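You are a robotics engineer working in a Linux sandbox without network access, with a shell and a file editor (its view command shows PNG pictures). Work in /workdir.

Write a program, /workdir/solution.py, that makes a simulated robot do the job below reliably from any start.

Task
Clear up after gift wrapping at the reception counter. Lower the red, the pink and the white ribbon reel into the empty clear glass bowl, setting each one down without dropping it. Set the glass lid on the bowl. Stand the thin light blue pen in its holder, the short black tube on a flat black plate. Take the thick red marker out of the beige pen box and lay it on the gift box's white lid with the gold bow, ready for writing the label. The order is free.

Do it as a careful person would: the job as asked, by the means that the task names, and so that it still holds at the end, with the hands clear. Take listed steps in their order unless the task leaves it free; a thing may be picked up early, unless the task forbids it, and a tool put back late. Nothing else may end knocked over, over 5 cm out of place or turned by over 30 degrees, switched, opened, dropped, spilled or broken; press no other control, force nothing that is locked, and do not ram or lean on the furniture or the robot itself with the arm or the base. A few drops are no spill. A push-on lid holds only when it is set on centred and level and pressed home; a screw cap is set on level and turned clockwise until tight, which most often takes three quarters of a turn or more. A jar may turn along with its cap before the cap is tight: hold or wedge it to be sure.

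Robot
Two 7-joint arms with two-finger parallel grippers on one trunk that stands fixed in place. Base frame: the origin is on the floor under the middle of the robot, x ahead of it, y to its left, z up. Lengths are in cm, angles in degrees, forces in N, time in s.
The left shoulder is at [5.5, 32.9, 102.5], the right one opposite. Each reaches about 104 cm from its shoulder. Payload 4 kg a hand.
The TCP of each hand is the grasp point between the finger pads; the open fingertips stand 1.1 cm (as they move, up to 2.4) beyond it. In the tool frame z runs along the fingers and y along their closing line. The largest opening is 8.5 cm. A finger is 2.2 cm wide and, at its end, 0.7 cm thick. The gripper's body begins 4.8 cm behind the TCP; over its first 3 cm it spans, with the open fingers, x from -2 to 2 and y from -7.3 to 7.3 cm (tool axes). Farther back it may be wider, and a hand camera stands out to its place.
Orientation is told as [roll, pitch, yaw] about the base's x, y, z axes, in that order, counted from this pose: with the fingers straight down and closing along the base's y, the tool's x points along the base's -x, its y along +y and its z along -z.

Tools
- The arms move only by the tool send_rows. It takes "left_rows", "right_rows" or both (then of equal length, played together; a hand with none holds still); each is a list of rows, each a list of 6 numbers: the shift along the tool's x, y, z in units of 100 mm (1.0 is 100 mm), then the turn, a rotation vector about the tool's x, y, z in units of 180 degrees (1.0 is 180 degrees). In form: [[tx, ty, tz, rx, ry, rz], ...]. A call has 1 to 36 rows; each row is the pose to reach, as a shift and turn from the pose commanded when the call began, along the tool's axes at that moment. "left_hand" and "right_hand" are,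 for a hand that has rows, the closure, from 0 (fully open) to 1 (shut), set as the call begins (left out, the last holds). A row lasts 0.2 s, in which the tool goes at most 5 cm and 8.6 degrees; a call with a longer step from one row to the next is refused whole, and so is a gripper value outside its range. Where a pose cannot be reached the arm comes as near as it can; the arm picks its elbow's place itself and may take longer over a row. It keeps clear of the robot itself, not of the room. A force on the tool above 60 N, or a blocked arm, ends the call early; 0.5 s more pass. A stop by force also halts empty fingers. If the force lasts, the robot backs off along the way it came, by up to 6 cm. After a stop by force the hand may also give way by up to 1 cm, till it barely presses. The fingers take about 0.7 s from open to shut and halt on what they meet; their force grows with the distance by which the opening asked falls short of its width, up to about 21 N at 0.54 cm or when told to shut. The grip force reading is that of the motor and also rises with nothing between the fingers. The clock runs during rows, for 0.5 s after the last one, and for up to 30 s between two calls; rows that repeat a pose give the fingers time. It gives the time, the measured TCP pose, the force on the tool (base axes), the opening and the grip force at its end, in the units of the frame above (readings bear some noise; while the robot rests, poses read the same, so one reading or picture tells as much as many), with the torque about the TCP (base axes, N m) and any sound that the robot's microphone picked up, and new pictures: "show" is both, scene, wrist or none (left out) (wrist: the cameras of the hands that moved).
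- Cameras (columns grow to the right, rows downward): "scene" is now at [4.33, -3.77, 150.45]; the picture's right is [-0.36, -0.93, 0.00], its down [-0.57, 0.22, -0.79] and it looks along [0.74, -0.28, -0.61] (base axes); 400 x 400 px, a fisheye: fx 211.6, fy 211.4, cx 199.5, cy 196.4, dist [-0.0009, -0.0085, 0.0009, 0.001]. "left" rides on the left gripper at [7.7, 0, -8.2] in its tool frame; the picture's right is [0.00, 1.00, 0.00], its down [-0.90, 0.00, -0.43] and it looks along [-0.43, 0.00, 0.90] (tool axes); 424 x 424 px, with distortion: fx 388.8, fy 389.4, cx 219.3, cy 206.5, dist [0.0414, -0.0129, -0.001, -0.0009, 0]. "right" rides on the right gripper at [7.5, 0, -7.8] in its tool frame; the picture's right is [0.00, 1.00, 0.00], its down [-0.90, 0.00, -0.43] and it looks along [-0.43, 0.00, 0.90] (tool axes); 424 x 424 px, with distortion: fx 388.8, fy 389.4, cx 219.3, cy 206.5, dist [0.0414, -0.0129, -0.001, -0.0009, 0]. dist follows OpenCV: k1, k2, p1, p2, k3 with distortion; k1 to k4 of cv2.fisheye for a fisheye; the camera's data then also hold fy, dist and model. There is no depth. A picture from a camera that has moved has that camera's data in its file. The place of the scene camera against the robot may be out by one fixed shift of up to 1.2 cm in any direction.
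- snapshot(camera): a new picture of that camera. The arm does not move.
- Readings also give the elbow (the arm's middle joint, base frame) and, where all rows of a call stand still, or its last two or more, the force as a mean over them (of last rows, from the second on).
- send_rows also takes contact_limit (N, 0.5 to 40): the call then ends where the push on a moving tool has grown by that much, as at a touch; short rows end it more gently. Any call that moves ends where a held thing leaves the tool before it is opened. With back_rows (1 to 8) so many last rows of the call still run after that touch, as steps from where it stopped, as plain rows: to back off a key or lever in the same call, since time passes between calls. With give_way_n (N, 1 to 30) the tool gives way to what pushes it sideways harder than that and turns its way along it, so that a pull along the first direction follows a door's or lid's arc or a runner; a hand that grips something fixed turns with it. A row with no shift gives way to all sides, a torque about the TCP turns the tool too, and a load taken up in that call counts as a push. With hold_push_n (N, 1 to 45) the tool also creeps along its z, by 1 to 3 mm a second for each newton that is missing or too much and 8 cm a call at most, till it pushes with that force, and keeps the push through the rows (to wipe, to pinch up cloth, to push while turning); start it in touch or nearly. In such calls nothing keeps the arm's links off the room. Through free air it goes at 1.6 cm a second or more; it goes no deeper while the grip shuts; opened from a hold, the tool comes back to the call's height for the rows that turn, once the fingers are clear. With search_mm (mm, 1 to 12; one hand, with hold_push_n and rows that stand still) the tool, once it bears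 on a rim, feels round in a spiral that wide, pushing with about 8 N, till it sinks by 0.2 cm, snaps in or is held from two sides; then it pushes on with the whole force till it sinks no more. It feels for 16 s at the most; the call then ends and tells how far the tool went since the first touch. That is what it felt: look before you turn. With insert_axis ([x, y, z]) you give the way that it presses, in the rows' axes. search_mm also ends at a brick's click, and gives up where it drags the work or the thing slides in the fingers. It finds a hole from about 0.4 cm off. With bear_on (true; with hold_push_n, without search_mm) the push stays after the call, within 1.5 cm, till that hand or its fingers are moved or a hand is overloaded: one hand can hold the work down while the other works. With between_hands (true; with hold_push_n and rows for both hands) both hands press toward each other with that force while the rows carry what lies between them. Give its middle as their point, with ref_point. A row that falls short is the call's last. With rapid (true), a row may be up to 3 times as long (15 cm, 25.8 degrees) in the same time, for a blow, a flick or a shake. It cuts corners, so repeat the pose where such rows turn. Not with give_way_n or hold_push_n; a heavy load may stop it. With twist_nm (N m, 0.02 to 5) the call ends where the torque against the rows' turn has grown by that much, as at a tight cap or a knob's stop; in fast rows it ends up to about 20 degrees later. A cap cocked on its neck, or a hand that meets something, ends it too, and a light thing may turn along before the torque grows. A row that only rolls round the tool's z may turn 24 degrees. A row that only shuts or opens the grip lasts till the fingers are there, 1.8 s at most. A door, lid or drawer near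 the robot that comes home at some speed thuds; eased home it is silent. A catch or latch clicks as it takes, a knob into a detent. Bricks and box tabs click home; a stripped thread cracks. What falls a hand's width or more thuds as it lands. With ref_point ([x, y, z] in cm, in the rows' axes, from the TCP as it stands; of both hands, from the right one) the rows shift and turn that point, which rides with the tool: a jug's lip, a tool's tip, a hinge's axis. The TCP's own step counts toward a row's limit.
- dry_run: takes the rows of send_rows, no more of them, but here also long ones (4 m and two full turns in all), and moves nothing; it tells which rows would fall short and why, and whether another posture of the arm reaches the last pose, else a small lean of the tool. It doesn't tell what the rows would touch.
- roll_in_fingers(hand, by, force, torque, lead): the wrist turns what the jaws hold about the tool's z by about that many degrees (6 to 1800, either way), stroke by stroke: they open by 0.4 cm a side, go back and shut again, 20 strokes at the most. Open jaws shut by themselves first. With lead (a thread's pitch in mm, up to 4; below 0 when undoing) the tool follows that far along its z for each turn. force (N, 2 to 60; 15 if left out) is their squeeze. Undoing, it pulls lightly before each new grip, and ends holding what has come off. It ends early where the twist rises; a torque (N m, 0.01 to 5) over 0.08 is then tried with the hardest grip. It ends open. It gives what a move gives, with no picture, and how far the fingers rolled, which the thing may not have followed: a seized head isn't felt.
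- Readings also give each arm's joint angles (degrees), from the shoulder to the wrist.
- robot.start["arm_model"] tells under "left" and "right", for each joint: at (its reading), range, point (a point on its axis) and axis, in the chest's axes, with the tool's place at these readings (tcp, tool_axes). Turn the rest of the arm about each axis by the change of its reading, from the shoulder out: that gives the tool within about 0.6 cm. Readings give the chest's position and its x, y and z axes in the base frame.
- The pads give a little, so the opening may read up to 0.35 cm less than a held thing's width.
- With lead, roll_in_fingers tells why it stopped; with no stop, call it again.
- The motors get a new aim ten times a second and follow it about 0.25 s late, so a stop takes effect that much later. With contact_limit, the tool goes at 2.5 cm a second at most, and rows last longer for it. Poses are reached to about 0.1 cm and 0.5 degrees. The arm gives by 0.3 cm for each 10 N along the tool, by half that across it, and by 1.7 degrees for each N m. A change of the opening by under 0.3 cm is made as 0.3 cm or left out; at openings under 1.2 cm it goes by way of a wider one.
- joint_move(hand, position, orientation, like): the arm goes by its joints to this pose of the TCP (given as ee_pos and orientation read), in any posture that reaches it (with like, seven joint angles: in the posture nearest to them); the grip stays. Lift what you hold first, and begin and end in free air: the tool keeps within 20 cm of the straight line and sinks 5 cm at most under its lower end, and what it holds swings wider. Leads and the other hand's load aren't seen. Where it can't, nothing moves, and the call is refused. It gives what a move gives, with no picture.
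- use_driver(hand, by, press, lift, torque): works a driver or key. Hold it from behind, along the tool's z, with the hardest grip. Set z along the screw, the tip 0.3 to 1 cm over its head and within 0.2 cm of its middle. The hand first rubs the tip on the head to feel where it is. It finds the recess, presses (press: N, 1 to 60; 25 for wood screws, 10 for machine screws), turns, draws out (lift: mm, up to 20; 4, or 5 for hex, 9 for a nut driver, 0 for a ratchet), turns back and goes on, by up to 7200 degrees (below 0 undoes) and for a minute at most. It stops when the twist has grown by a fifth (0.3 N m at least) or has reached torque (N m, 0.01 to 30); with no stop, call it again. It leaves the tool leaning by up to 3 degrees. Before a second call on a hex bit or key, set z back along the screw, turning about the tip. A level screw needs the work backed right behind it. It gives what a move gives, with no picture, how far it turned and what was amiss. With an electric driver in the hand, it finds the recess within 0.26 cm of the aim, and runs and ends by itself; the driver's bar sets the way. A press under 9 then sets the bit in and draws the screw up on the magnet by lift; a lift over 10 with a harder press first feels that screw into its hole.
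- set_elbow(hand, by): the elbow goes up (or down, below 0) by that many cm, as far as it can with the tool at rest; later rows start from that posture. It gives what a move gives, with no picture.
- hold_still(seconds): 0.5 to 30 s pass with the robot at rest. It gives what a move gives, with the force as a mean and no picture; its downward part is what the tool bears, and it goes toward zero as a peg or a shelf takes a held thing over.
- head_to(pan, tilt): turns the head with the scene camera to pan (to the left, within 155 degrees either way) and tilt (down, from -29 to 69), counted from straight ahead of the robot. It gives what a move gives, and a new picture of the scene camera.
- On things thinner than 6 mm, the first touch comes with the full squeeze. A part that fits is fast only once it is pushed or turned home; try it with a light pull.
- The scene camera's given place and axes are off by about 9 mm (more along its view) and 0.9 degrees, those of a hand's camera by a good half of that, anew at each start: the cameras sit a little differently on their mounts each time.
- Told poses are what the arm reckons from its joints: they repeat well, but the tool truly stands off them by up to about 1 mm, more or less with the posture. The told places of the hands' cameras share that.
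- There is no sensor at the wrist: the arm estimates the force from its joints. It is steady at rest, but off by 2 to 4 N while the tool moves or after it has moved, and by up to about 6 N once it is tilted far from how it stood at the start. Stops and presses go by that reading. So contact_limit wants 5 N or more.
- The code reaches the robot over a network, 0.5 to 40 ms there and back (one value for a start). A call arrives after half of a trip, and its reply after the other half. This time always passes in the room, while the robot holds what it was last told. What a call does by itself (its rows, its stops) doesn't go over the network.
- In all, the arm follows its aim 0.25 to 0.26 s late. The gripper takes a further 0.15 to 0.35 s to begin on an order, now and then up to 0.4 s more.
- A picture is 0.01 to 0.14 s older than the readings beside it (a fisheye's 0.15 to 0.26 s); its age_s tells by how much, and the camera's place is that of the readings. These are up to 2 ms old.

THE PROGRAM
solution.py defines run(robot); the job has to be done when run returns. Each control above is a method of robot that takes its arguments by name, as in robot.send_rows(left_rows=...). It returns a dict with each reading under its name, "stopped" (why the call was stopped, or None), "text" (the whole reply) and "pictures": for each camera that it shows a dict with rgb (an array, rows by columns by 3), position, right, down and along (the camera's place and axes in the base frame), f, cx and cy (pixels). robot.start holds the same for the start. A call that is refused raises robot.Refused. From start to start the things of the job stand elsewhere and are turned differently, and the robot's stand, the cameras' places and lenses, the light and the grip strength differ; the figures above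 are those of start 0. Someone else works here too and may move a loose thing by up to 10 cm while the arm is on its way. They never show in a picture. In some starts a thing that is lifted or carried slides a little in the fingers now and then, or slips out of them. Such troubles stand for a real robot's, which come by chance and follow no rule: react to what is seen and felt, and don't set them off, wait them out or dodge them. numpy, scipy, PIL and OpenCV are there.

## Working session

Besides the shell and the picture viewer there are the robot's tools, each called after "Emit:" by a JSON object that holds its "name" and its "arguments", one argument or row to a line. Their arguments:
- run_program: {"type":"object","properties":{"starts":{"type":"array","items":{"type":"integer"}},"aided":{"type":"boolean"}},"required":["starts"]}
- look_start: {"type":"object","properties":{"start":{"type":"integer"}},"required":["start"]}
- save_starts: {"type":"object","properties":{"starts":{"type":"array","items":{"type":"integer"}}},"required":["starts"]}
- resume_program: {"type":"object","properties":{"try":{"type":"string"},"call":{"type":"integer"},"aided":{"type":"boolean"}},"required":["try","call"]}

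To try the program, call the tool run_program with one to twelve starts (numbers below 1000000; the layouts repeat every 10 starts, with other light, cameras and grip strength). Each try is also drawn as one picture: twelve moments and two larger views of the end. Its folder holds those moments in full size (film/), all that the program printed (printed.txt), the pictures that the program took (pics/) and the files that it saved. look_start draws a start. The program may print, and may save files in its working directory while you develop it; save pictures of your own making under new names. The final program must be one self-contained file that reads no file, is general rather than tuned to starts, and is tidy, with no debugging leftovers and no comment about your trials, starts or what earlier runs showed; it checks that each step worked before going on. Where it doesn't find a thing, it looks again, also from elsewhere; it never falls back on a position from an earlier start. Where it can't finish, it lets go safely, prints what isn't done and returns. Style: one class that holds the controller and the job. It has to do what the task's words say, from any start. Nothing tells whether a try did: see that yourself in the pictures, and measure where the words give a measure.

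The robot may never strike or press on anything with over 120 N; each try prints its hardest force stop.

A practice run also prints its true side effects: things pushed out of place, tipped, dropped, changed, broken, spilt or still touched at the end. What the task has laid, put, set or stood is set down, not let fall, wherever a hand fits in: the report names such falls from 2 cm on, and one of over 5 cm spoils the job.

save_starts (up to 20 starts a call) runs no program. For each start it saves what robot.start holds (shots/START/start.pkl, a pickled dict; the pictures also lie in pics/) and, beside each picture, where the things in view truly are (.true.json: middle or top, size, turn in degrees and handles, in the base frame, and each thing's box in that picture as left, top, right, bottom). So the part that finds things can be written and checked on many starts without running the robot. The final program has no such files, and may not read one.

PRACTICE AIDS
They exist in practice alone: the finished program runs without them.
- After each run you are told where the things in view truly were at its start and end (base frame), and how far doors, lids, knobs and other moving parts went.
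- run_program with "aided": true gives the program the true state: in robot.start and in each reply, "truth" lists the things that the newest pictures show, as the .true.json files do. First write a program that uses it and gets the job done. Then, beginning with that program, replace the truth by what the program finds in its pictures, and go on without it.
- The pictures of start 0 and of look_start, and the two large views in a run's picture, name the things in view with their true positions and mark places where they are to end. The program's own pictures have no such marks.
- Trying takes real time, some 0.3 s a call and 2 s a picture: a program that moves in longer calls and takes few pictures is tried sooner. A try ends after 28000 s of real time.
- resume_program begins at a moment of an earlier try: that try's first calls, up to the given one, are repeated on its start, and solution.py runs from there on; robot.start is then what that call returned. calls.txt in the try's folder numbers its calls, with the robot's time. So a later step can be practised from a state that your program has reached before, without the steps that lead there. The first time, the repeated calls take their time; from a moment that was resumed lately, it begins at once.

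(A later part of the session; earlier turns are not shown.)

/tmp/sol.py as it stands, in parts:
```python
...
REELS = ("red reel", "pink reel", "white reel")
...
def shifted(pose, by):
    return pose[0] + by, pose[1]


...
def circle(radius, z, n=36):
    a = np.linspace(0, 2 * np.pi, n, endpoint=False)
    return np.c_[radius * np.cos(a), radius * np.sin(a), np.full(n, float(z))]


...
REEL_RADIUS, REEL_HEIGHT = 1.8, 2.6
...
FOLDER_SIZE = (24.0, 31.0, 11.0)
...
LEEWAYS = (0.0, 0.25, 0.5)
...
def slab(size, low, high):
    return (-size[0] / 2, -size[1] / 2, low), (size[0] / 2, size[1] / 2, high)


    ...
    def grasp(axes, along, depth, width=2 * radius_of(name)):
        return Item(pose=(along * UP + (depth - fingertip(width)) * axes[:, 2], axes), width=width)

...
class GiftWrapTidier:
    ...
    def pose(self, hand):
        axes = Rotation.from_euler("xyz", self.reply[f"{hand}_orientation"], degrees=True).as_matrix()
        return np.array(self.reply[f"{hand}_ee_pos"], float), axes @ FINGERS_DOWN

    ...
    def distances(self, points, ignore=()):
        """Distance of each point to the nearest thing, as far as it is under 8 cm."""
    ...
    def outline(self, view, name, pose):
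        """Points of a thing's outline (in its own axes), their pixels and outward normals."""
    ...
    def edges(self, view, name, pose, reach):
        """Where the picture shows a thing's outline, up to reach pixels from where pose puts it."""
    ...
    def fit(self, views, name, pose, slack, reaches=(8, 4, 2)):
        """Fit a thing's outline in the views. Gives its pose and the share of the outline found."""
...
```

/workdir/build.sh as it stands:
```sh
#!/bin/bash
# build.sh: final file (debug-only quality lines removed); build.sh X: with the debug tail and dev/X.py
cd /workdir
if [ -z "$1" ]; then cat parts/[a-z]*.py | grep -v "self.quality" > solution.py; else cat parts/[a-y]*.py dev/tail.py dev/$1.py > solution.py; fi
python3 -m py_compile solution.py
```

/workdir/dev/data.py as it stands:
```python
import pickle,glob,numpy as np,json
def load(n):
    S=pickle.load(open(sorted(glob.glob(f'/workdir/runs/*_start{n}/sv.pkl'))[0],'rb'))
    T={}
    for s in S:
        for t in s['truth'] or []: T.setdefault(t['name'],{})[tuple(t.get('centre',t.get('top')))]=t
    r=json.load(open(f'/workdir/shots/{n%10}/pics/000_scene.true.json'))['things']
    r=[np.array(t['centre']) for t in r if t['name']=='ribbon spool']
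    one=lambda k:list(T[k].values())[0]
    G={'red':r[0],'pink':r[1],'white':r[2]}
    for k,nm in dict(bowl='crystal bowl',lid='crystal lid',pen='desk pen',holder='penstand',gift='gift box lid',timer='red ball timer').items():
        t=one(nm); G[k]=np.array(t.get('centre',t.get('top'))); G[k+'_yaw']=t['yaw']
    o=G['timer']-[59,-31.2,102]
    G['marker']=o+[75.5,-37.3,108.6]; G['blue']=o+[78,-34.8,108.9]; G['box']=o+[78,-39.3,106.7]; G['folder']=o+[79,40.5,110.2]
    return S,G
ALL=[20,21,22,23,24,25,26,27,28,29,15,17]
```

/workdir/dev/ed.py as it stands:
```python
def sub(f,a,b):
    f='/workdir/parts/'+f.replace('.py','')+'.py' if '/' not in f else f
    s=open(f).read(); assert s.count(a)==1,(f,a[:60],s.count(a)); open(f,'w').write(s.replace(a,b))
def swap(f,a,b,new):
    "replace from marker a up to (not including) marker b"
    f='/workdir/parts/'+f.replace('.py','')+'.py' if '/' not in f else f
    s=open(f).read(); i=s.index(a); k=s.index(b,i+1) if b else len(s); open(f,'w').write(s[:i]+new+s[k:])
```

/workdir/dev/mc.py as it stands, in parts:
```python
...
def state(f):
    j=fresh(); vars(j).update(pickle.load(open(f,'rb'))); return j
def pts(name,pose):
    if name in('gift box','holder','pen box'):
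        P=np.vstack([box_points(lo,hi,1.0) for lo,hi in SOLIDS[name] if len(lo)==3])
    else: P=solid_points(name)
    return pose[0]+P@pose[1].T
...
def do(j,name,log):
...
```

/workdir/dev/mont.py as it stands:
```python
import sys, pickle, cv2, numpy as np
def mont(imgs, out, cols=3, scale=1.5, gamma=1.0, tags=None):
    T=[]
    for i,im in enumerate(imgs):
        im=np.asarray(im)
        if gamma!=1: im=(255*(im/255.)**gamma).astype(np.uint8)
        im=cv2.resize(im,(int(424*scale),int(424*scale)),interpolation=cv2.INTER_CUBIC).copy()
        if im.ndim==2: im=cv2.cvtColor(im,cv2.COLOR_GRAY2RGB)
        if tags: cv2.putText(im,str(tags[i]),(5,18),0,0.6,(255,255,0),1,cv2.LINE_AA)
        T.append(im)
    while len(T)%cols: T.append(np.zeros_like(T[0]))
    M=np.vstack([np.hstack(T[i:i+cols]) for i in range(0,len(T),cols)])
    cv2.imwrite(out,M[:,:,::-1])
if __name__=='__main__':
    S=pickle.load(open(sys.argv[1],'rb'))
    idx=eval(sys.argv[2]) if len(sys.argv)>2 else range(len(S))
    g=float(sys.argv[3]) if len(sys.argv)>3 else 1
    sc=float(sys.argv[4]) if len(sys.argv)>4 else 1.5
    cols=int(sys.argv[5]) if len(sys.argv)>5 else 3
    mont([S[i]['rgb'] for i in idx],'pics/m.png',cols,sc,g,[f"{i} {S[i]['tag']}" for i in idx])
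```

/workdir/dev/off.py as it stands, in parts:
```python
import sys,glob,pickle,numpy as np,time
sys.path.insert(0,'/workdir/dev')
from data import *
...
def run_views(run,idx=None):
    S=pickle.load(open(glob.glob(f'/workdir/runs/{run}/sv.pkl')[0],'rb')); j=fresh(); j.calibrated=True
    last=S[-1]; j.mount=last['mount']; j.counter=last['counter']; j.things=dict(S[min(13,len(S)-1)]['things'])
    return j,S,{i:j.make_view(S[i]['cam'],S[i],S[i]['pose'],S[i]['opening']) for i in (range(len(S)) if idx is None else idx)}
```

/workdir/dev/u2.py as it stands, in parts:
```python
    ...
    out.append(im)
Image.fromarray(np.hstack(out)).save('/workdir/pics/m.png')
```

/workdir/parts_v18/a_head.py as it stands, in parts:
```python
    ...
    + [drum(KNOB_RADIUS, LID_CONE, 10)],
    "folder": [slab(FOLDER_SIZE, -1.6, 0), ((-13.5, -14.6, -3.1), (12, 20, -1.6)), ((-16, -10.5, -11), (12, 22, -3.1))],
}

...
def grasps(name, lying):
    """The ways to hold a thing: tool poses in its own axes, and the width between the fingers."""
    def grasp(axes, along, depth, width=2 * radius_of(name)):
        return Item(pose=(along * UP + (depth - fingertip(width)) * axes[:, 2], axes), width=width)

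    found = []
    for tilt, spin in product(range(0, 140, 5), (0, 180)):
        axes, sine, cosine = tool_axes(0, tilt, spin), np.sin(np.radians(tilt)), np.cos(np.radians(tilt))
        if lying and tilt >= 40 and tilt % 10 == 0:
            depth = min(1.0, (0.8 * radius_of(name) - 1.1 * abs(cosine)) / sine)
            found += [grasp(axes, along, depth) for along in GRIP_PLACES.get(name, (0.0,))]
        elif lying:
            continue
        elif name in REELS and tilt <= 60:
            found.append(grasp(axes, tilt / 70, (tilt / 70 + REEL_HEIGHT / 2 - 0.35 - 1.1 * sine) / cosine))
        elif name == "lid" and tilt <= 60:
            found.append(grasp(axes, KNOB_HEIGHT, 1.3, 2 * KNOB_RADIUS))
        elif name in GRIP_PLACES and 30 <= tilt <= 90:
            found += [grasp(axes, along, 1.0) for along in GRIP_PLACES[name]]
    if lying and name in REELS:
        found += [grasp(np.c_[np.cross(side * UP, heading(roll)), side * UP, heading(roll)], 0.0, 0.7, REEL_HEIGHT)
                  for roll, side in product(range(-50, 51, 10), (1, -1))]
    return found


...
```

```bash
cd /workdir && cat parts/c_vision.py
```

```text
    # ---------------------------------------------------------------- pictures

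    def make_view(self, hand, picture, pose, opening):
        """A hand camera's picture with its geometry and colour masks."""
        axes = np.array([picture["right"], picture["down"], picture["along"]], float).T
        rgb = np.asarray(picture["rgb"], np.float32)
        optics = np.r_[picture["f"], picture["fy"], picture["cx"], picture["cy"], picture["dist"][:4]]
        view = Item(hand=hand, rgb=rgb, optics=optics, tool=pose, opening=opening, masks=colour_masks(rgb),
                    told=(np.array(picture["position"], float), Rotation.from_matrix(axes).as_matrix()))
        self.aim_view(view)
        return view

    def aim_view(self, view):
        """Apply the camera's calibration, and mark the pixels that the fingers leave free."""
        mount = self.mount[view.hand]
        view.eye, view.axes = compose(view.told, (mount[:3], turn(mount[3:], 1)))
        free = np.full(view.rgb.shape[:2], 255, np.uint8)
        tip, half = fingertip(view.opening), view.opening / 2
        for side in (-1, 1):
            for y, z in (((0, 0.9), (0, -3.8)), ((0, 1.6), (-1.2, -3.8)), ((0, 3.2), (-3.6, -5.5))):
                corners = np.array([[x, side * (half + b), tip + c] for x, b, c in product((-1.2, 1.2), y, z)])
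                pixels = self.project(view, view.tool[0] + corners @ view.tool[1].T)
                cv2.fillConvexPoly(free, cv2.convexHull(pixels.astype(np.int32)), 0)
        width = 7 if self.calibrated else 41
        free = cv2.erode(free, cv2.getStructuringElement(cv2.MORPH_ELLIPSE, (width, width)))
        free[:2], free[-2:], free[:, :2], free[:, -2:] = 0, 0, 0, 0
        view.free = (free > 0).astype(np.float32)

    @staticmethod
    def project(view, points):
        return lens((points - view.eye) @ view.axes, view.optics)

    @staticmethod
    def rays(view, pixels):
        fx, fy, cx, cy = view.optics[:4]
        matrix = np.array([[fx, 0, cx], [0, fy, cy], [0, 0, 1]])
        flat = cv2.undistortPoints(np.array(pixels, float).reshape(-1, 1, 2), matrix, view.optics[4:])[:, 0]
        return unit(np.c_[flat, np.ones(len(flat))] @ view.axes.T).reshape(np.shape(pixels)[:-1] + (3,))

    def at_height(self, view, pixels, z):
        rays = self.rays(view, pixels)
        return view.eye + rays * ((z - view.eye[2]) / np.minimum(rays[..., 2:], -0.05))

    def blobs(self, view, colour, height):
        """Patches of a colour, measured in cm as if they lay at this height above the counter."""
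        mask = cv2.morphologyEx(view.masks[colour].astype(np.uint8), cv2.MORPH_OPEN, np.ones((3, 3), np.uint8))
        inner = cv2.erode(view.free, np.ones((3, 3), np.uint8))
        found = []
        for contour in cv2.findContours(mask, cv2.RETR_EXTERNAL, cv2.CHAIN_APPROX_NONE)[0]:
            area = cv2.contourArea(contour)
            if area < 60:
                continue
            hull = cv2.convexHull(contour)
            moments = cv2.moments(hull)
            pixel = np.array([moments["m10"], moments["m01"]]) / moments["m00"]
            point = self.at_height(view, pixel, self.counter + height)
            scale = (point - view.eye) @ view.axes[:, 2] / view.optics[0]
            _, sides, slant = cv2.minAreaRect(hull)
            along = heading(slant + 90 * (sides[1] > sides[0]))[:2]
            found.append(Item(view=view, pixel=pixel, point=point, contour=contour[:, 0].astype(float), along=along,
                              length=(max(sides) + 1) * scale, width=(min(sides) + 1) * scale,
                              solidity=area / moments["m00"], cut=inner[contour[:, 0, 1], contour[:, 0, 0]].min() == 0))
        return found

    @staticmethod
    def agreeing(sightings, tolerance):
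        """The largest group of sightings, one to a view, that point at the same place."""
        best, best_rank = [], (0, 0)
        for seed in sightings:
            group = {}
            for sighting in sorted(sightings, key=lambda s: -np.linalg.norm(s.point - seed.point)):
                if np.linalg.norm(sighting.point - seed.point) < tolerance:
                    group[id(sighting.view)] = sighting
            rank = (len(group), -np.std([s.point for s in group.values()], axis=0).sum())
            if rank > best_rank:
                best, best_rank = list(group.values()), rank
        return best

    def reel_sightings(self, views, name, height=REEL_HEIGHT / 2):
        return [b for view in views for b in self.blobs(view, LOOKS[name].colour, height)
                if not b.cut and 2.3 < b.width < 4.6 and 3.1 < b.length < 5.3 and b.solidity > 0.85]

    def timer_sightings(self, views):
        return [b for view in views for b in self.blobs(view, "red", LOOKS["timer"].rest)
                if not b.cut and 7.6 < b.width and b.length < 10.5 and b.solidity > 0.85]

    def barrel_sightings(self, views):
        return [b for view in views for b in self.blobs(view, "cyan", PEN_RADIUS)
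                if not b.cut and 0.6 < b.width < 1.7 and 6.0 < b.length < PEN_BARREL + 2.5]

    # ---------------------------------------------------------------- outlines

    def outline(self, view, name, pose):
        """Points of a thing's outline (in its own axes), their pixels and outward normals."""
        points = LOOKS[name].points
        pixels = self.project(view, pose[0] + points @ pose[1].T)
        hull = cv2.convexHull(pixels.astype(np.float32), returnPoints=False)[:, 0]
        own, normals = [np.zeros((0, 3))], [np.zeros((0, 2))]
        for a, b in zip(hull, np.roll(hull, -1)):
            side = pixels[b] - pixels[a]
            length = np.linalg.norm(side)
            if length < 0.5 or (name in REELS and points[a, 2] != points[b, 2]):
                continue
            count = int(np.clip(length / 5, 1, 30))
            own.append(points[a] + np.outer((np.arange(count) + 0.5) / count, points[b] - points[a]))
            normals.append(np.tile([side[1] / length, -side[0] / length], (count, 1)))
        own = np.vstack(own)
        return own, self.project(view, pose[0] + own @ pose[1].T), np.vstack(normals)

    def edges(self, view, name, pose, reach):
        """Where the picture shows a thing's outline, up to reach pixels from where pose puts it."""
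        own, pixels, normals = self.outline(view, name, pose)
        steps = np.arange(-reach - 1.5, reach + 1.6, 0.5)
        lines = pixels[:, None] + normals[:, None] * steps[:, None]
        seen = sample(view.free, lines[:, len(steps) // 2 - 4:len(steps) // 2 + 5]).min(1) > 0.99 if len(own) else []
        if np.sum(seen) < 3:
            return None
        own, pixels, normals, lines = own[seen], pixels[seen], normals[seen], lines[seen]
        colour = LOOKS[name].colour
        profile = sample(view.rgb, lines) @ np.float32(CONTRAST[colour])
        inside = sample(view.masks[colour].astype(np.float32), lines - 2 * normals[:, None])
        fall = np.zeros_like(profile)
        fall[:, 2:-2] = profile[:, :-4] + profile[:, 1:-3] - profile[:, 3:-1] - profile[:, 4:]
        rows = np.arange(len(own))
        best = np.argmax((fall * (inside > 0.5) * sample(view.free, lines))[:, 3:-3], axis=1) + 3
        before, top, after = fall[rows, best - 1], fall[rows, best], fall[rows, best + 1]
        good = (top > 30) & (top >= before) & (top >= after) & (inside[rows, best] > 0.5)
        offset = steps[best] + 0.25 * (before - after) / np.minimum(before + after - 2 * top, -1e-6)
        return Item(view=view, name=name, own=own[good], normals=normals[good], offsets=offset[good],
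                    pixels=(pixels + normals * offset[:, None])[good], tried=len(own))

    def adjust(self, marks, poses, slack, calibrate=False):
        """Poses that fit the marks best. slack[name] is how far a thing may shift and turn, along
        the base axes or a matrix's columns. With calibrate, the cameras' mounts and the counter's
        height are fitted too."""
        names = list(poses)
        play = [slack[n] for n in names] + [np.repeat([0.5, 0.8], 3) * calibrate] * 2 + [[2.0 * calibrate]]
        moves = block_diag(*(np.diag(p) if np.ndim(p) == 1 else p for p in play))
        moves = moves[:, moves.any(axis=0)]
        counts = [len(m.own) for m in marks]
        thing = np.repeat([names.index(m.name) for m in marks], counts)
        hand = np.repeat([HANDS.index(m.view.hand) for m in marks], counts)
        eye, axes, optics = (np.repeat(values, counts, axis=0) for values in zip(
            *[(*m.view.told, m.view.optics) for m in marks]))
        weight = np.repeat([min(1.0, np.sqrt(12 / max(n, 1))) for n in counts], counts)
        arms = np.vstack([m.own @ poses[m.name][1].T for m in marks])
        pixels, normals = np.vstack([m.pixels for m in marks]), np.vstack([m.normals for m in marks])
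        standing = np.array([[name not in HANDS] for name in names]) * UP
        origins, mounts = np.array([poses[n][0] for n in names]), np.array([self.mount[h] for h in HANDS])

        def unpack(x):
            change, rise = (moves[:-1] @ x).reshape(-1, 6), moves[-1] @ x
            turns = Rotation.from_rotvec(change[:-2, 3:], degrees=True).as_matrix()
            return origins + change[:-2, :3] + rise * standing, turns, mounts + change[-2:], rise

        def misses(x):
            places, turns, mount, _ = unpack(x)
            world = places[thing] + np.einsum("nij,nj->ni", turns[thing], arms)
            seen = np.einsum("ni,nij->nj", world - eye, axes) - mount[hand, :3]
            seen = np.einsum("ni,nij->nj", seen, Rotation.from_rotvec(mount[:, 3:], degrees=True).as_matrix()[hand])
            return np.sum((lens(seen, optics) - pixels) * normals, axis=1)

        x, trust = np.zeros(moves.shape[1]), np.ones(len(arms))
        for spread in (4.0, 1.5, 0.8):
            x = least_squares(lambda x: np.r_[misses(x) * weight * trust, 0.3 * x], x,
                              method="lm", max_nfev=8 * len(x) + 8).x
            trust = 1 / np.sqrt(1 + (misses(x) / spread) ** 2)
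        places, turns, mount, rise = unpack(x)
        if calibrate:
            self.mount, self.counter = dict(zip(HANDS, mount)), self.counter + rise
            for view in {id(m.view): m.view for m in marks}.values():
                self.aim_view(view)
        return {n: (places[i], turns[i] @ poses[n][1]) for i, n in enumerate(names)}

    def fit(self, views, name, pose, slack, reaches=(8, 4, 2)):
        """Fit a thing's outline in the views. Gives its pose and the share of the outline found."""
        for reach in reaches:
            marks = [m for m in (self.edges(view, name, pose, reach) for view in views) if m]
            if sum(len(m.own) for m in marks) < 8:
                return pose, 0.0
            pose = self.adjust(marks, {name: pose}, {name: slack})[name]
        marks = [m for m in (self.edges(view, name, pose, 2) for view in views) if m]
        return pose, sum(np.sum(np.abs(m.offsets) < 1.5) for m in marks) / max(1, sum(m.tried for m in marks))

    def calibrate_roughly(self, views):
        """Fit the cameras' mounts to the middles of the round, brightly coloured things."""
        groups = {name: self.agreeing(self.reel_sightings(views, name), 3.0) for name in REELS}
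        groups["timer"] = self.agreeing(self.timer_sightings(views), 3.0)
        groups["pen"] = self.agreeing(self.barrel_sightings(views), 3.0)
        groups = {name: group for name, group in groups.items() if len(group) > 1}
        marks = [Item(view=s.view, name=name, own=np.zeros((2, 3)), pixels=np.tile(s.pixel, (2, 1)), normals=np.eye(2))
                 for name, group in groups.items() for s in group]
        if len(marks) < 8:
            return False
        poses = {name: (np.mean([s.point for s in group], axis=0), np.eye(3)) for name, group in groups.items()}
        self.calibrated = True
        self.adjust(marks, poses, dict.fromkeys(poses, [5, 5, 0.05, 0, 0, 0]), calibrate=True)
        for view in views:
            self.aim_view(view)
        return True

    def pad_edges(self, views, reach):
        """Edges of the open finger pads, found in the mean of one hand's views."""
        view = views[0]
        image = np.log(np.mean([v.rgb for v in views], axis=(0, 3)) + 20)
        steps = np.arange(-reach, reach + 0.1, 0.5)
        marks = []
        for side, (start, end, dark) in product(((1, 1, 1), (1, -1, 1)), PAD_EDGES):
            own = np.linspace(start, end, 6) * side
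            pixels, darker = (self.project(view, view.tool[0] + p @ view.tool[1].T)
                              for p in (own, own + 0.1 * np.multiply(dark, side)))
            normal = unit(pixels[-1] - pixels[0])[::-1] * [1, -1]
            normal *= np.sign(normal @ (darker[0] - pixels[0]))
            lines = pixels[:, None] + normal * steps[:, None]
            inside = np.all((lines > 1) & (lines < np.subtract(image.shape[::-1], 2)), axis=(1, 2))
            if inside.sum() < 3:
                continue
            fall = -np.gradient(np.convolve(sample(image, lines[inside]).mean(0), [0.25, 0.5, 0.25], "valid"))
            k = np.argmax(fall[1:-1]) + 1
            if fall[k] > 0.02:
                part = 0.25 * (fall[k - 1] - fall[k + 1]) / min(fall[k - 1] + fall[k + 1] - 2 * fall[k], -1e-9)
                offset = steps[k + 1] + np.clip(part, -0.5, 0.5)
                marks.append(Item(view=view, name=view.hand, own=own[inside], pixels=pixels[inside] + offset * normal,
                                  normals=np.tile(normal, (inside.sum(), 1)), offsets=np.full(inside.sum(), offset)))
        return marks

    def calibrate(self, views):
        """Fit mounts, counter and things together to the things' outlines and the finger pads."""
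        poses = {name: pose for name, pose in self.things.items() if name in LOOKS}
        slack = {name: [1, 1, 0.3 if name == "timer" else 0.03, 0, 0, 3 * (name in ("pen", "gift box", "pen box"))]
                 for name in poses}
        by_hand = {hand: [v for v in views if v.hand == hand] for hand in HANDS}
        for hand in HANDS:
            poses[hand], slack[hand] = by_hand[hand][0].tool, [0] * 6
        for reach, pad_reach in ((4, 14), (3, 5), (2, 4)):
            marks = [m for m in (self.edges(v, n, poses[n], reach) for v in views for n in poses if n in LOOKS) if m]
            marks += [m for hand in HANDS for m in self.pad_edges(by_hand[hand], pad_reach)]
            poses = self.adjust(marks, poses, slack, calibrate=True)
        self.things.update({name: pose for name, pose in poses.items() if name in LOOKS})
```

```bash
cd /workdir/dev && cat > /tmp/e1.py <<'EOF'
import sys; sys.path.insert(0,'/workdir/dev')
from ed import *
sub('a_head','''    "folder": [slab(FOLDER_SIZE, -1.6, 0), ((-13.5, -14.6, -3.1), (12, 20, -1.6)), ((-16, -10.5, -11), (12, 22, -3.1))],
''','''    "folder": [slab(FOLDER_SIZE, -1.6, 0), ((-13.5, -14.2, -3), (12, 20, -1.6)), ((-16, -9.3, -11), (12, 22, -3))],
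''')
sub('a_head','''        elif name in REELS and tilt <= 60:
            found.append(grasp(axes, tilt / 70, (tilt / 70 + REEL_HEIGHT / 2 - 0.35 - 1.1 * sine) / cosine))
''','''        elif name in REELS and tilt <= 70:
            along = min(tilt, 60) / 70
            found.append(grasp(axes, along, min(1.3, (along + REEL_HEIGHT / 2 - 0.35 - 1.1 * sine) / cosine)))
''')
EOF
python3 /tmp/e1.py && cat > u4.py <<'EOF'
from mc import *
import mc
mc.LEE=LEEWAYS
f=sys.argv[1]; name='white reel'
j0=state(f); p0=j0.things[name][0]
print(f,p0)
rng=np.random.default_rng(1)
for dx in range(-8,9,2):
    row=[]
    for dy in range(0,11,2):
        j=state(f); pose=shifted(j.things[name],np.array([dx,dy,0.])); P=pts(name,pose)
        if np.hypot(dx,dy)>10 or j.distances(P,(name,)).min()<1.0 or p0[0]+dx>88: row.append('   .  '); continue
        j.things[name]=pose; log=[]; ok=do(j,name,log)
        row.append('%-6s'%(('ok' if ok else 'BAD')+('*' if len(log)>1 else '')+('L' if 'lee' in log[0] else '')+('N' if 'NOROUTE' in ' '.join(log) else '')))
    print('%5.1f'%(p0[0]+dx),' '.join(row),flush=True)
EOF
ls ../runs/014_start49/*.pkl; (timeout 560 python3 u4.py /workdir/runs/014_start44/state_63.pkl > /tmp/u4a.txt 2>&1 &) ; timeout 560 python3 u4.py $(ls ../runs/014_start49/state_*.pkl | sort -t_ -k3 -n | sed -n 3p) > /tmp/u4b.txt 2>&1; sleep 5; cat /tmp/u4a.txt /tmp/u4b.txt
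```

```text
../runs/014_start49/state_115.pkl
../runs/014_start49/state_157.pkl
../runs/014_start49/state_32.pkl
../runs/014_start49/state_49.pkl
../runs/014_start49/state_64.pkl
../runs/014_start49/state_96.pkl
../runs/014_start49/sv.pkl
/workdir/runs/014_start44/state_63.pkl [ 86.61  22.03 101.38]
 78.6 ok*    ok*    ok*    ok*       .      .  
 80.6 ok*    ok*    ok*    ok*       .      .  
 82.6 ok*    ok*    ok*       .      .      .  
 84.6 ok*    ok*    ok*L      .      .      .  
 86.6 ok*    ok*    ok*L      .      .      .  
 88.6    .      .      .      .      .      .  
 90.6    .      .      .      .      .      .  
 92.6    .      .      .      .      .      .  
 94.6    .      .      .      .      .      .  
../runs/014_start49/state_64.pkl [ 77.    22.77 101.31]
 69.0 ok     ok     ok     ok*       .      .  
 71.0 ok     ok     ok*    ok*       .      .  
 73.0 ok     ok*    ok*    ok*       .      .  
 75.0 ok*    ok*    ok*    ok*       .      .  
 77.0 ok*    ok*    ok*       .      .      .  
 79.0 ok*    ok*    ok*       .      .      .  
 81.0 ok*    ok*    ok*L      .      .      .  
 83.0 ok*    ok*L      .      .      .      .  
 85.0 ok*L   ok*L      .      .      .      .  
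```

```bash
cd /workdir && ./build.sh full && echo built
```

```text
built
```

Emit:
{"name": "run_program", "arguments": {
  "starts": [104,105,107],
  "aided": true
}}

```text
start 104: the program ran to its end; ended at 482 s after 199 calls; force stops 0; side effects: none; picture: runs/020_start104/film.png
truly, at the start (base frame, cm): ribbon spool middle [58.0, -10.4, 101.3], turned 4.0 degrees; crystal bowl middle [75.7, -12.0, 103.8], turned -177.0 degrees; ribbon spool middle [62.9, -21.1, 101.3], turned -28.0 degrees; ribbon spool middle [86.6, 22.2, 101.3], turned 157.0 degrees; crystal lid middle [78.0, 9.0, 105.0], turned -90.0 degrees; desk pen middle [63.0, -4.8, 100.5], turned 0.0 degrees; penstand top [78.6, -26.5, 101.2], turned 102.0 degrees; marker pen middle [80.5, -37.3, 108.6], turned -90.0 degrees; gift box lid middle [68.5, -46.3, 105.7], turned -85.0 degrees; ball timer top middle [64.0, -31.2, 105.8], turned to 0.0 degrees (shut 0.0, open 330.0); red ball timer middle [64.0, -31.2, 102.0], turned -90.0 degrees
truly, at the end (base frame, cm): ribbon spool middle [76.8, -12.2, 101.8], turned 4.0 degrees; crystal bowl middle [75.7, -12.0, 103.8], turned -177.0 degrees; ribbon spool middle [78.5, -8.0, 101.8], turned 67.0 degrees; ribbon spool middle [79.7, -15.0, 101.8], turned 66.0 degrees; crystal lid middle [75.8, -11.9, 112.5], turned -105.0 degrees; desk pen middle [79.0, -26.7, 110.0], turned -153.0 degrees; penstand top [78.6, -26.5, 101.2], turned 102.0 degrees; marker pen middle [68.2, -46.3, 108.9], turned 29.0 degrees; gift box lid middle [68.7, -46.2, 105.7], turned -86.0 degrees; ball timer top middle [64.0, -31.2, 105.8], turned to 0.0 degrees (shut 0.0, open 330.0); red ball timer middle [64.0, -31.2, 102.0],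 turned -90.0 degrees; chocolate gift box middle [68.7, -46.2, 102.5], turned -86.0 degrees
truly, parts that move: ball timer top turns from 0 (shut) to 330 (open) degrees: 0 at the start, 0 to 0 on the way, 0 at the end
All done.

start 105: the program ran to its end; ended at 457 s after 186 calls; force stops 0; side effects: none; picture: runs/020_start105/film.png
truly, at the start (base frame, cm): ribbon spool middle [53.4, -9.0, 101.3], turned -172.0 degrees; crystal bowl middle [67.0, -11.6, 103.8], turned -90.0 degrees; ribbon spool middle [68.5, -24.5, 101.3], turned -1.0 degrees; ribbon spool middle [73.8, 21.5, 101.3], turned 67.0 degrees; crystal lid middle [73.0, 9.0, 105.0], turned -90.0 degrees; desk pen middle [58.0, -4.8, 100.5], turned 0.0 degrees; penstand top [75.7, -27.0, 101.2], turned 18.0 degrees; marker pen middle [75.5, -37.3, 108.6], turned -90.0 degrees; gift box lid middle [63.5, -46.4, 105.7], turned -85.0 degrees; ball timer top middle [59.0, -31.2, 105.8], turned to 0.0 degrees (shut 0.0, open 330.0); red ball timer middle [59.0, -31.2, 102.0], turned -90.0 degrees; magazine middle [78.0, 40.5, 109.0], turned -15.0 degrees; appointment folder middle [79.0, 40.5, 110.2], turned -16.0 degrees; magazine middle [79.0, 42.5, 108.3], turned -24.0 degrees; magazine middle [80.0, 44.5, 107.6], turned -15.0 degrees
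truly, at the end (base frame, cm): ribbon spool middle [69.8, -14.1, 101.8], turned 143.0 degrees; crystal bowl middle [67.0, -11.6, 103.8], turned -90.0 degrees; ribbon spool middle [65.7, -11.6, 101.8], turned -51.0 degrees; ribbon spool middle [66.9, -6.6, 101.8], turned 117.0 degrees; crystal lid middle [67.1, -11.7, 112.5], turned -100.0 degrees; desk pen middle [75.9, -27.9, 109.9], turned -151.0 degrees; penstand top [75.7, -27.0, 101.2], turned 18.0 degrees; marker pen middle [63.4, -46.4, 108.9], turned 45.0 degrees; gift box lid middle [63.5, -46.4, 105.7], turned -85.0 degrees; ball timer top middle [59.0, -31.2, 105.8], turned to 0.0 degrees (shut 0.0, open 330.0); red ball timer middle [59.0, -31.2, 102.0], turned -90.0 degrees; chocolate gift box middle [63.5, -46.4, 102.5], turned -85.0 degrees; magazine middle [78.0, 40.5, 109.0], turned -15.0 degrees; appointment folder middle [79.0, 40.5, 110.2], turned -16.0 degrees; marker pen middle [78.0, -34.8, 108.9], turned -90.0 degrees; magazine middle [79.0, 42.5, 108.3], turned -24.0 degrees
truly, parts that move: ball timer top turns from 0 (shut) to 330 (open) degrees: 0 at the start, 0 to 0 on the way, 0 at the end
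All done.

start 107: the program ran to its end; ended at 501 s after 200 calls; force stops 0; side effects: none; picture: runs/020_start107/film.png
truly, at the start (base frame, cm): ribbon spool middle [54.5, -18.0, 101.3], turned -90.0 degrees; crystal bowl middle [67.0, -16.6, 103.8], turned -90.0 degrees; ribbon spool middle [56.0, -27.0, 101.3], turned -90.0 degrees; ribbon spool middle [60.9, 21.0, 101.3], turned -34.0 degrees; crystal lid middle [73.0, 4.0, 105.0], turned -90.0 degrees; desk pen middle [58.0, -9.8, 100.5], turned 0.0 degrees; penstand top [73.8, -31.0, 101.2], turned 129.0 degrees; marker pen middle [75.5, -42.3, 108.6], turned -90.0 degrees; gift box lid middle [63.5, -51.4, 105.7], turned -85.0 degrees; ball timer top middle [59.0, -36.2, 105.8], turned to 0.0 degrees (shut 0.0, open 330.0); red ball timer middle [59.0, -36.2, 102.0], turned -90.0 degrees; magazine middle [78.0, 35.5, 109.0], turned -15.0 degrees; appointment folder middle [79.0, 35.5, 110.2], turned -16.0 degrees; magazine middle [79.0, 37.5, 108.3], turned -24.0 degrees; magazine middle [80.0, 39.5, 107.6], turned -15.0 degrees; magazine middle [81.0, 41.5, 106.9], turned -24.0 degrees
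truly, at the end (base frame, cm): ribbon spool middle [67.3, -17.5, 101.8], turned -120.0 degrees; crystal bowl middle [67.0, -16.6, 103.8], turned -90.0 degrees; ribbon spool middle [67.0, -11.9, 101.8], turned 20.0 degrees; ribbon spool middle [71.8, -16.6, 101.8], turned -53.0 degrees; crystal lid middle [67.0, -16.8, 112.5], turned -96.0 degrees; desk pen middle [73.9, -31.9, 109.9], turned -149.0 degrees; penstand top [73.8, -31.0, 101.2], turned 129.0 degrees; marker pen middle [63.5, -50.9, 108.9], turned 60.0 degrees; gift box lid middle [63.3, -51.6, 105.7], turned -84.0 degrees; ball timer top middle [59.0, -36.2, 105.8], turned to 0.0 degrees (shut 0.0, open 330.0); red ball timer middle [59.0, -36.2, 102.0], turned -90.0 degrees; chocolate gift box middle [63.4, -51.5, 102.5], turned -84.0 degrees; marker pen middle [78.0, -39.8, 108.9], turned -90.0 degrees; magazine middle [78.0, 35.5, 109.0], turned -15.0 degrees; appointment folder middle [79.0, 35.5, 110.2], turned -16.0 degrees; magazine middle [79.0, 37.5, 108.3], turned -24.0 degrees
truly, parts that move: ball timer top turns from 0 (shut) to 330 (open) degrees: 0 at the start, 0 to 0 on the way, 0 at the end
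marker: the marker did not come to rest as it should
All done.
```

```bash
cd /workdir; cp dev/solution_v18.py solution.py; cat dev/lg.sh; for s in 104 105 107; do echo "== $s"; grep -nE "PLAN|MISHAP|touch|grip|find (gift|white|marker)" runs/020_start$s/log.txt | cut -c1-170; done
```

```text
#!/bin/bash
# brief log: lg.sh DIR [from-pattern] [to-pattern] ; shot numbers are put before each find
python3 - "$@" <<'EOT'
import sys,re
L=open(sys.argv[1]+'/log.txt').read().split('\n'); on=False; shot=0; out=[]
a=sys.argv[2] if len(sys.argv)>2 else 'STATE'; b=sys.argv[3] if len(sys.argv)>3 else 'zzzz'
for l in L:
    m=re.match(r'   shot (\d+)',l)
    if m: shot=int(m[1]); continue
    if not on and re.search(a,l): on=True
    elif on and re.search(b,l): break
    if not on or not l: continue
    if re.match(r'\d+ (snapshot|\d+ set_elbow)',l) or re.match(r'\d+ \d+ (send_rows|joint_move).*\] $',l) or l.endswith('CONTACT') and "'contact_limit': 6" in l: continue
    if re.match(r'   find \D+ (13|26|39|1[0-9]|2[0-9]|3[0-9]) \(',l): continue
    l=l.replace('[0.0, 0.0, 1.0]','up').replace('   find','  #%d'%shot).replace(', ',',')
    l=re.sub(r"\[\('desk pen.*",lambda m:re.sub(r"'desk pen ?","",m[0]),l)
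    out.append(l[:170])
print('\n'.join(out))
EOT
== 104
49:   find white reel 13 ([86.4, 21.92, 101.24], [0.0, 0.0, 1.0]) [1.15]
50:   find gift box 13 ([68.55, -46.23, 105.24], [0.0, 0.0, 1.0]) [0.98]
51:   find marker 13 ([80.57, -37.24, 108.31], [0.0, 0.0, 1.0]) [19.0, 16.15]
60:PLAN red reel right final (az0 t25 s0) -> (az0 t25 s0) [76.8, -12.0, 101.9] e 1.24 0.42 6s
69:   grip 3.48
78:   touch 0.05
86:PLAN pink reel right final (az-35 t35 s-0) -> (az60 t35 s0) [78.6, -8.0, 101.9] e 1.24 0.46 3s
96:   grip 3.51
106:   touch 0.09
114:PLAN white reel left RELAY (az35 t45 s-0) -> (az15 t45 s0) [68.0, 22.5, 101.4] e 0.18 0.19 4s
122:   find white reel 1 ([86.48, 22.21, 101.39], [0.0, 0.0, 1.0]) [1.0]
126:   grip 3.55
131:   touch 0.0
136:   find white reel 1 ([67.97, 22.46, 101.39], [0.0, 0.0, 1.0]) [1.0]
137:PLAN white reel right final (az40 t35 s0) -> (az-30 t35 s-0) [79.7, -15.0, 101.9] e 0.94 0.42 2s
143:   find white reel 1 ([68.05, 22.57, 101.39], [0.0, 0.0, 1.0]) [1.0]
147:   grip 3.51
156:   touch -0.02
162:   find white reel 1 ([79.69, -14.91, 101.89], [0.0, 0.0, 1.0]) [0.81]
164:PLAN marker right final (az20 t55 s180) -> (az-60 t35 s-0) [68.5, -46.4, 109.0] e 0.67 0.72 1s
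169:   find marker 1 ([80.65, -37.15, 108.46], [0.0, 0.0, 1.0]) [0.0, 4.0]
173:   grip 1.81
180:   find gift box 1 ([68.51, -46.27, 105.45], [0.0, 0.0, 1.0]) [-0.91]
183:   touch None
186:   find gift box 1 ([68.78, -46.13, 105.45], [0.0, 0.0, 1.0]) [-0.72]
196:   find marker 2 ([68.26, -46.27, 108.88], [-0.49, 0.87, 0.0]) [8.0, 33.0]
198:PLAN pen left final (az-90 t20 s-180) -> (az-60 t70 s-0) [78.6, -26.5, 110.1] e 0.41 0.44 1s
208:   touch -0.36
211:   grip 1.01
235:   touch None
237:   touch -0.31
272:   find white reel 2 ([79.62, -14.97, 101.89], [0.0, 0.0, 1.0]) [0.88]
274:PLAN lid right final (az15 t45 s0) -> (az0 t45 s0) [75.7, -11.9, 107.6] e 1.30 1.47 1s
283:   grip 3.04
292:   touch 0.19
325:   find marker 2 ([68.25, -46.28, 108.84], [-0.49, 0.87, -0.0]) [8.0, 33.0]
326:   find gift box 2 ([68.7, -46.13, 105.45], [0.0, 0.0, 1.0]) [-0.86]
== 105
49:   find white reel 13 ([73.92, 21.38, 101.3], [0.0, 0.0, 1.0]) [1.2]
50:   find gift box 13 ([63.59, -46.14, 105.3], [0.0, 0.0, 1.0]) [1.06]
51:   find marker 13 ([75.45, -37.2, 108.32], [0.0, 0.01, 1.0]) [25.0, 24.5]
60:PLAN red reel right final (az0 t30 s0) -> (az-45 t30 s-0) [69.9, -14.0, 102.0] e 1.23 1.00 7s
69:   grip 3.53
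78:   touch -0.07
86:PLAN pink reel right final (az50 t15 s0) -> (az0 t15 s0) [65.8, -11.6, 102.0] e 0.25 0.26 2s
97:   grip 3.46
106:   touch -0.01
114:PLAN white reel right final (az40 t40 s-0) -> (az90 t40 s0) [67.0, -6.6, 102.0] e 0.28 0.29 2s
120:   find white reel 1 ([73.76, 21.49, 101.46], [0.0, 0.0, 1.0]) [1.0]
124:   grip 3.53
133:   touch 0.13
139:   find white reel 1 ([66.9, -6.58, 101.96], [0.0, 0.0, 1.0]) [0.69]
141:PLAN marker right final (az20 t60 s-0) -> (az-45 t30 s180) [63.5, -46.3, 109.1] e 0.72 0.78 1s
148:   find marker 1 ([75.38, -37.26, 108.65], [0.0, 0.0, 1.0]) [1.0, 7.41]
152:   grip 1.8
159:   find gift box 1 ([63.45, -46.21, 105.34], [0.0, 0.0, 1.0]) [-0.75]
162:   touch None
165:   find gift box 1 ([63.38, -46.2, 105.34], [0.0, 0.0, 1.0]) [-0.65]
175:   find marker 2 ([63.48, -46.36, 108.83], [-0.71, 0.71, -0.0]) [8.0, 33.0]
177:PLAN pen left final (az-90 t20 s180) -> (az-60 t70 s-0) [75.7, -27.0, 110.1] e 1.21 1.36 1s
187:   touch -0.41
190:   grip 1.01
214:   touch None
216:   touch -0.2
258:   find white reel 2 ([66.86, -6.56, 101.96], [0.0, 0.0, 1.0]) [1.04]
260:PLAN lid right final (az10 t40 s0) -> (az0 t40 s0) [66.9, -11.7, 107.7] e 1.30 1.47 1s
271:   grip 3.02
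280:   touch 0.02
311:   find marker 2 ([63.5, -46.39, 108.92], [-0.71, 0.71, -0.0]) [8.0, 33.0]
312:   find gift box 2 ([63.52, -46.3, 105.34], [0.0, 0.0, 1.0]) [-0.85]
== 107
49:   find white reel 13 ([61.11, 21.07, 101.12], [0.0, 0.0, 1.0]) [1.2]
50:   find gift box 13 ([63.4, -51.24, 105.12], [0.0, 0.0, 1.0]) [1.01]
51:   find marker 13 ([75.19, -42.17, 108.36], [0.0, 0.0, 1.0]) [20.0, 18.78]
60:PLAN red reel right final (az0 t15 s0) -> (az-30 t15 s-0) [67.6, -17.7, 101.8] e 1.22 1.04 6s
69:   grip 3.44
78:   touch 0.12
86:PLAN pink reel right final (az-20 t30 s-0) -> (az90 t30 s0) [67.0, -11.7, 101.8] e 1.23 0.95 4s
95:   grip 3.44
105:   touch 0.11
113:PLAN white reel right final (az20 t30 s0) -> (az0 t30 s0) [72.0, -16.7, 101.8] e 1.23 0.96 3s
119:   find white reel 1 ([61.13, 21.0, 101.25], [0.0, 0.0, 1.0]) [1.0]
123:   grip 3.44
132:   touch 0.05
138:   find white reel 1 ([72.04, -16.67, 101.75], [0.0, 0.0, 1.0]) [1.0]
140:PLAN marker right final (az20 t50 s0) -> (az-45 t40 s-180) [63.4, -51.4, 108.9] e 0.77 0.83 1s
145:   find marker 1 ([75.66, -42.2, 108.38], [0.0, 0.0, 1.0]) [1.0, 5.5]
149:   grip 1.81
156:   find gift box 1 ([63.44, -51.37, 105.25], [0.0, 0.0, 1.0]) [0.68]
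159:   touch None
162:   find gift box 1 ([62.21, -51.02, 105.25], [0.0, 0.0, 1.0]) [0.6]
164:MISHAP marker RuntimeError: the marker did not come to rest as it should ['put_down']
172:   find gift box 2 ([63.45, -51.39, 105.25], [0.0, 0.0, 1.0]) [-0.8]
177:   find gift box 1 ([63.33, -51.36, 105.25], [0.0, 0.0, 1.0]) [-0.67]
180:   touch -0.24
190:   find marker 2 ([63.53, -51.01, 108.86], [-0.86, 0.5, 0.01]) [8.0, 33.0]
192:PLAN pen left final (az-90 t20 s-180) -> (az-60 t70 s-0) [73.7, -31.2, 109.9] e 1.19 1.01 1s
204:   touch -0.24
207:   grip 1.0
236:   touch None
238:   touch -0.02
279:   find white reel 2 ([71.79, -16.76, 101.75], [0.0, 0.0, 1.0]) [0.98]
281:PLAN lid right final (az5 t35 s-0) -> (az0 t35 s0) [67.0, -16.8, 107.5] e 1.30 1.47 1s
292:   grip 3.03
301:   touch -0.02
332:   find marker 2 ([63.54, -51.04, 108.84], [-0.86, 0.5, 0.01]) [8.0, 33.0]
333:   find gift box 2 ([63.22, -51.66, 105.25], [0.0, 0.0, 1.0]) [-0.9]
```

```bash
cd /workdir/dev && cat > u5.py <<'EOF'
from off import *
import re
from PIL import Image
out=[];tags=[]
for run in ('020_start104','020_start105','020_start107'):
    L=open(f'/workdir/runs/{run}/log.txt').read().split('\n'); idx=[]; shot=0
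    for l in L:
        m=re.match(r'   shot (\d+)',l)
        if m: shot=int(m[1])
        if l.startswith('   find gift box 1 '): idx.append(shot)
    j,S,V=run_views(run,idx)
    for i in idx[:2]:
        j.things=dict(S[i]['things']); v=V[i]; pose=j.things['gift box']
        im=np.uint8(v.rgb).copy()
        own,px,nr=j.outline(v,'gift box',pose)
        for p in px: cv2.circle(im,(int(round(p[0])),int(round(p[1]))),1,(0,255,0),-1)
        m=j.edges(v,'gift box',pose,6)
        if m:
            for p in m.pixels: cv2.circle(im,(int(round(p[0])),int(round(p[1]))),1,(255,0,0),-1)
        res=[j.fit([v],'gift box',pose,[0.5,0.5,0,0,0,1.5],r) for r in ((6,4,2),(12,6,3,2))]
        print(run,i,m and (m.tried,len(m.own)),[(np.round(p[0]-pose[0],2),round(s,2)) for p,s in res])
        out.append(im); tags.append(f'{run[-3:]} {i}')
mont(out,'/workdir/pics/m.png',3,1.2,1.0,tags)
EOF
python3 u5.py
```

```text
020_start104 25 (97, 88) [(array([0.06, 0.1 , 0.  ]), np.float64(0.91)), (array([0.06, 0.1 , 0.  ]), np.float64(0.91))]
020_start104 26 (48, 28) [(array([0.27, 0.14, 0.  ]), np.float64(0.72)), (array([0.27, 0.14, 0.  ]), np.float64(0.72))]
020_start105 23 (129, 109) [(array([-0.03,  0.1 ,  0.  ]), np.float64(0.75)), (array([-0.03,  0.1 ,  0.  ]), np.float64(0.76))]
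020_start105 24 (97, 67) [(array([-0.06,  0.01,  0.  ]), np.float64(0.65)), (array([-0.06,  0.01,  0.  ]), np.float64(0.65))]
020_start107 23 (130, 105) [(array([0.01, 0.1 , 0.  ]), np.float64(0.55)), (array([0.01, 0.1 , 0.  ]), np.float64(0.56))]
020_start107 24 (101, 66) [(array([-0.14,  0.18,  0.  ]), np.float64(0.39)), (array([-0.14,  0.18,  0.  ]), np.float64(0.39))]
```

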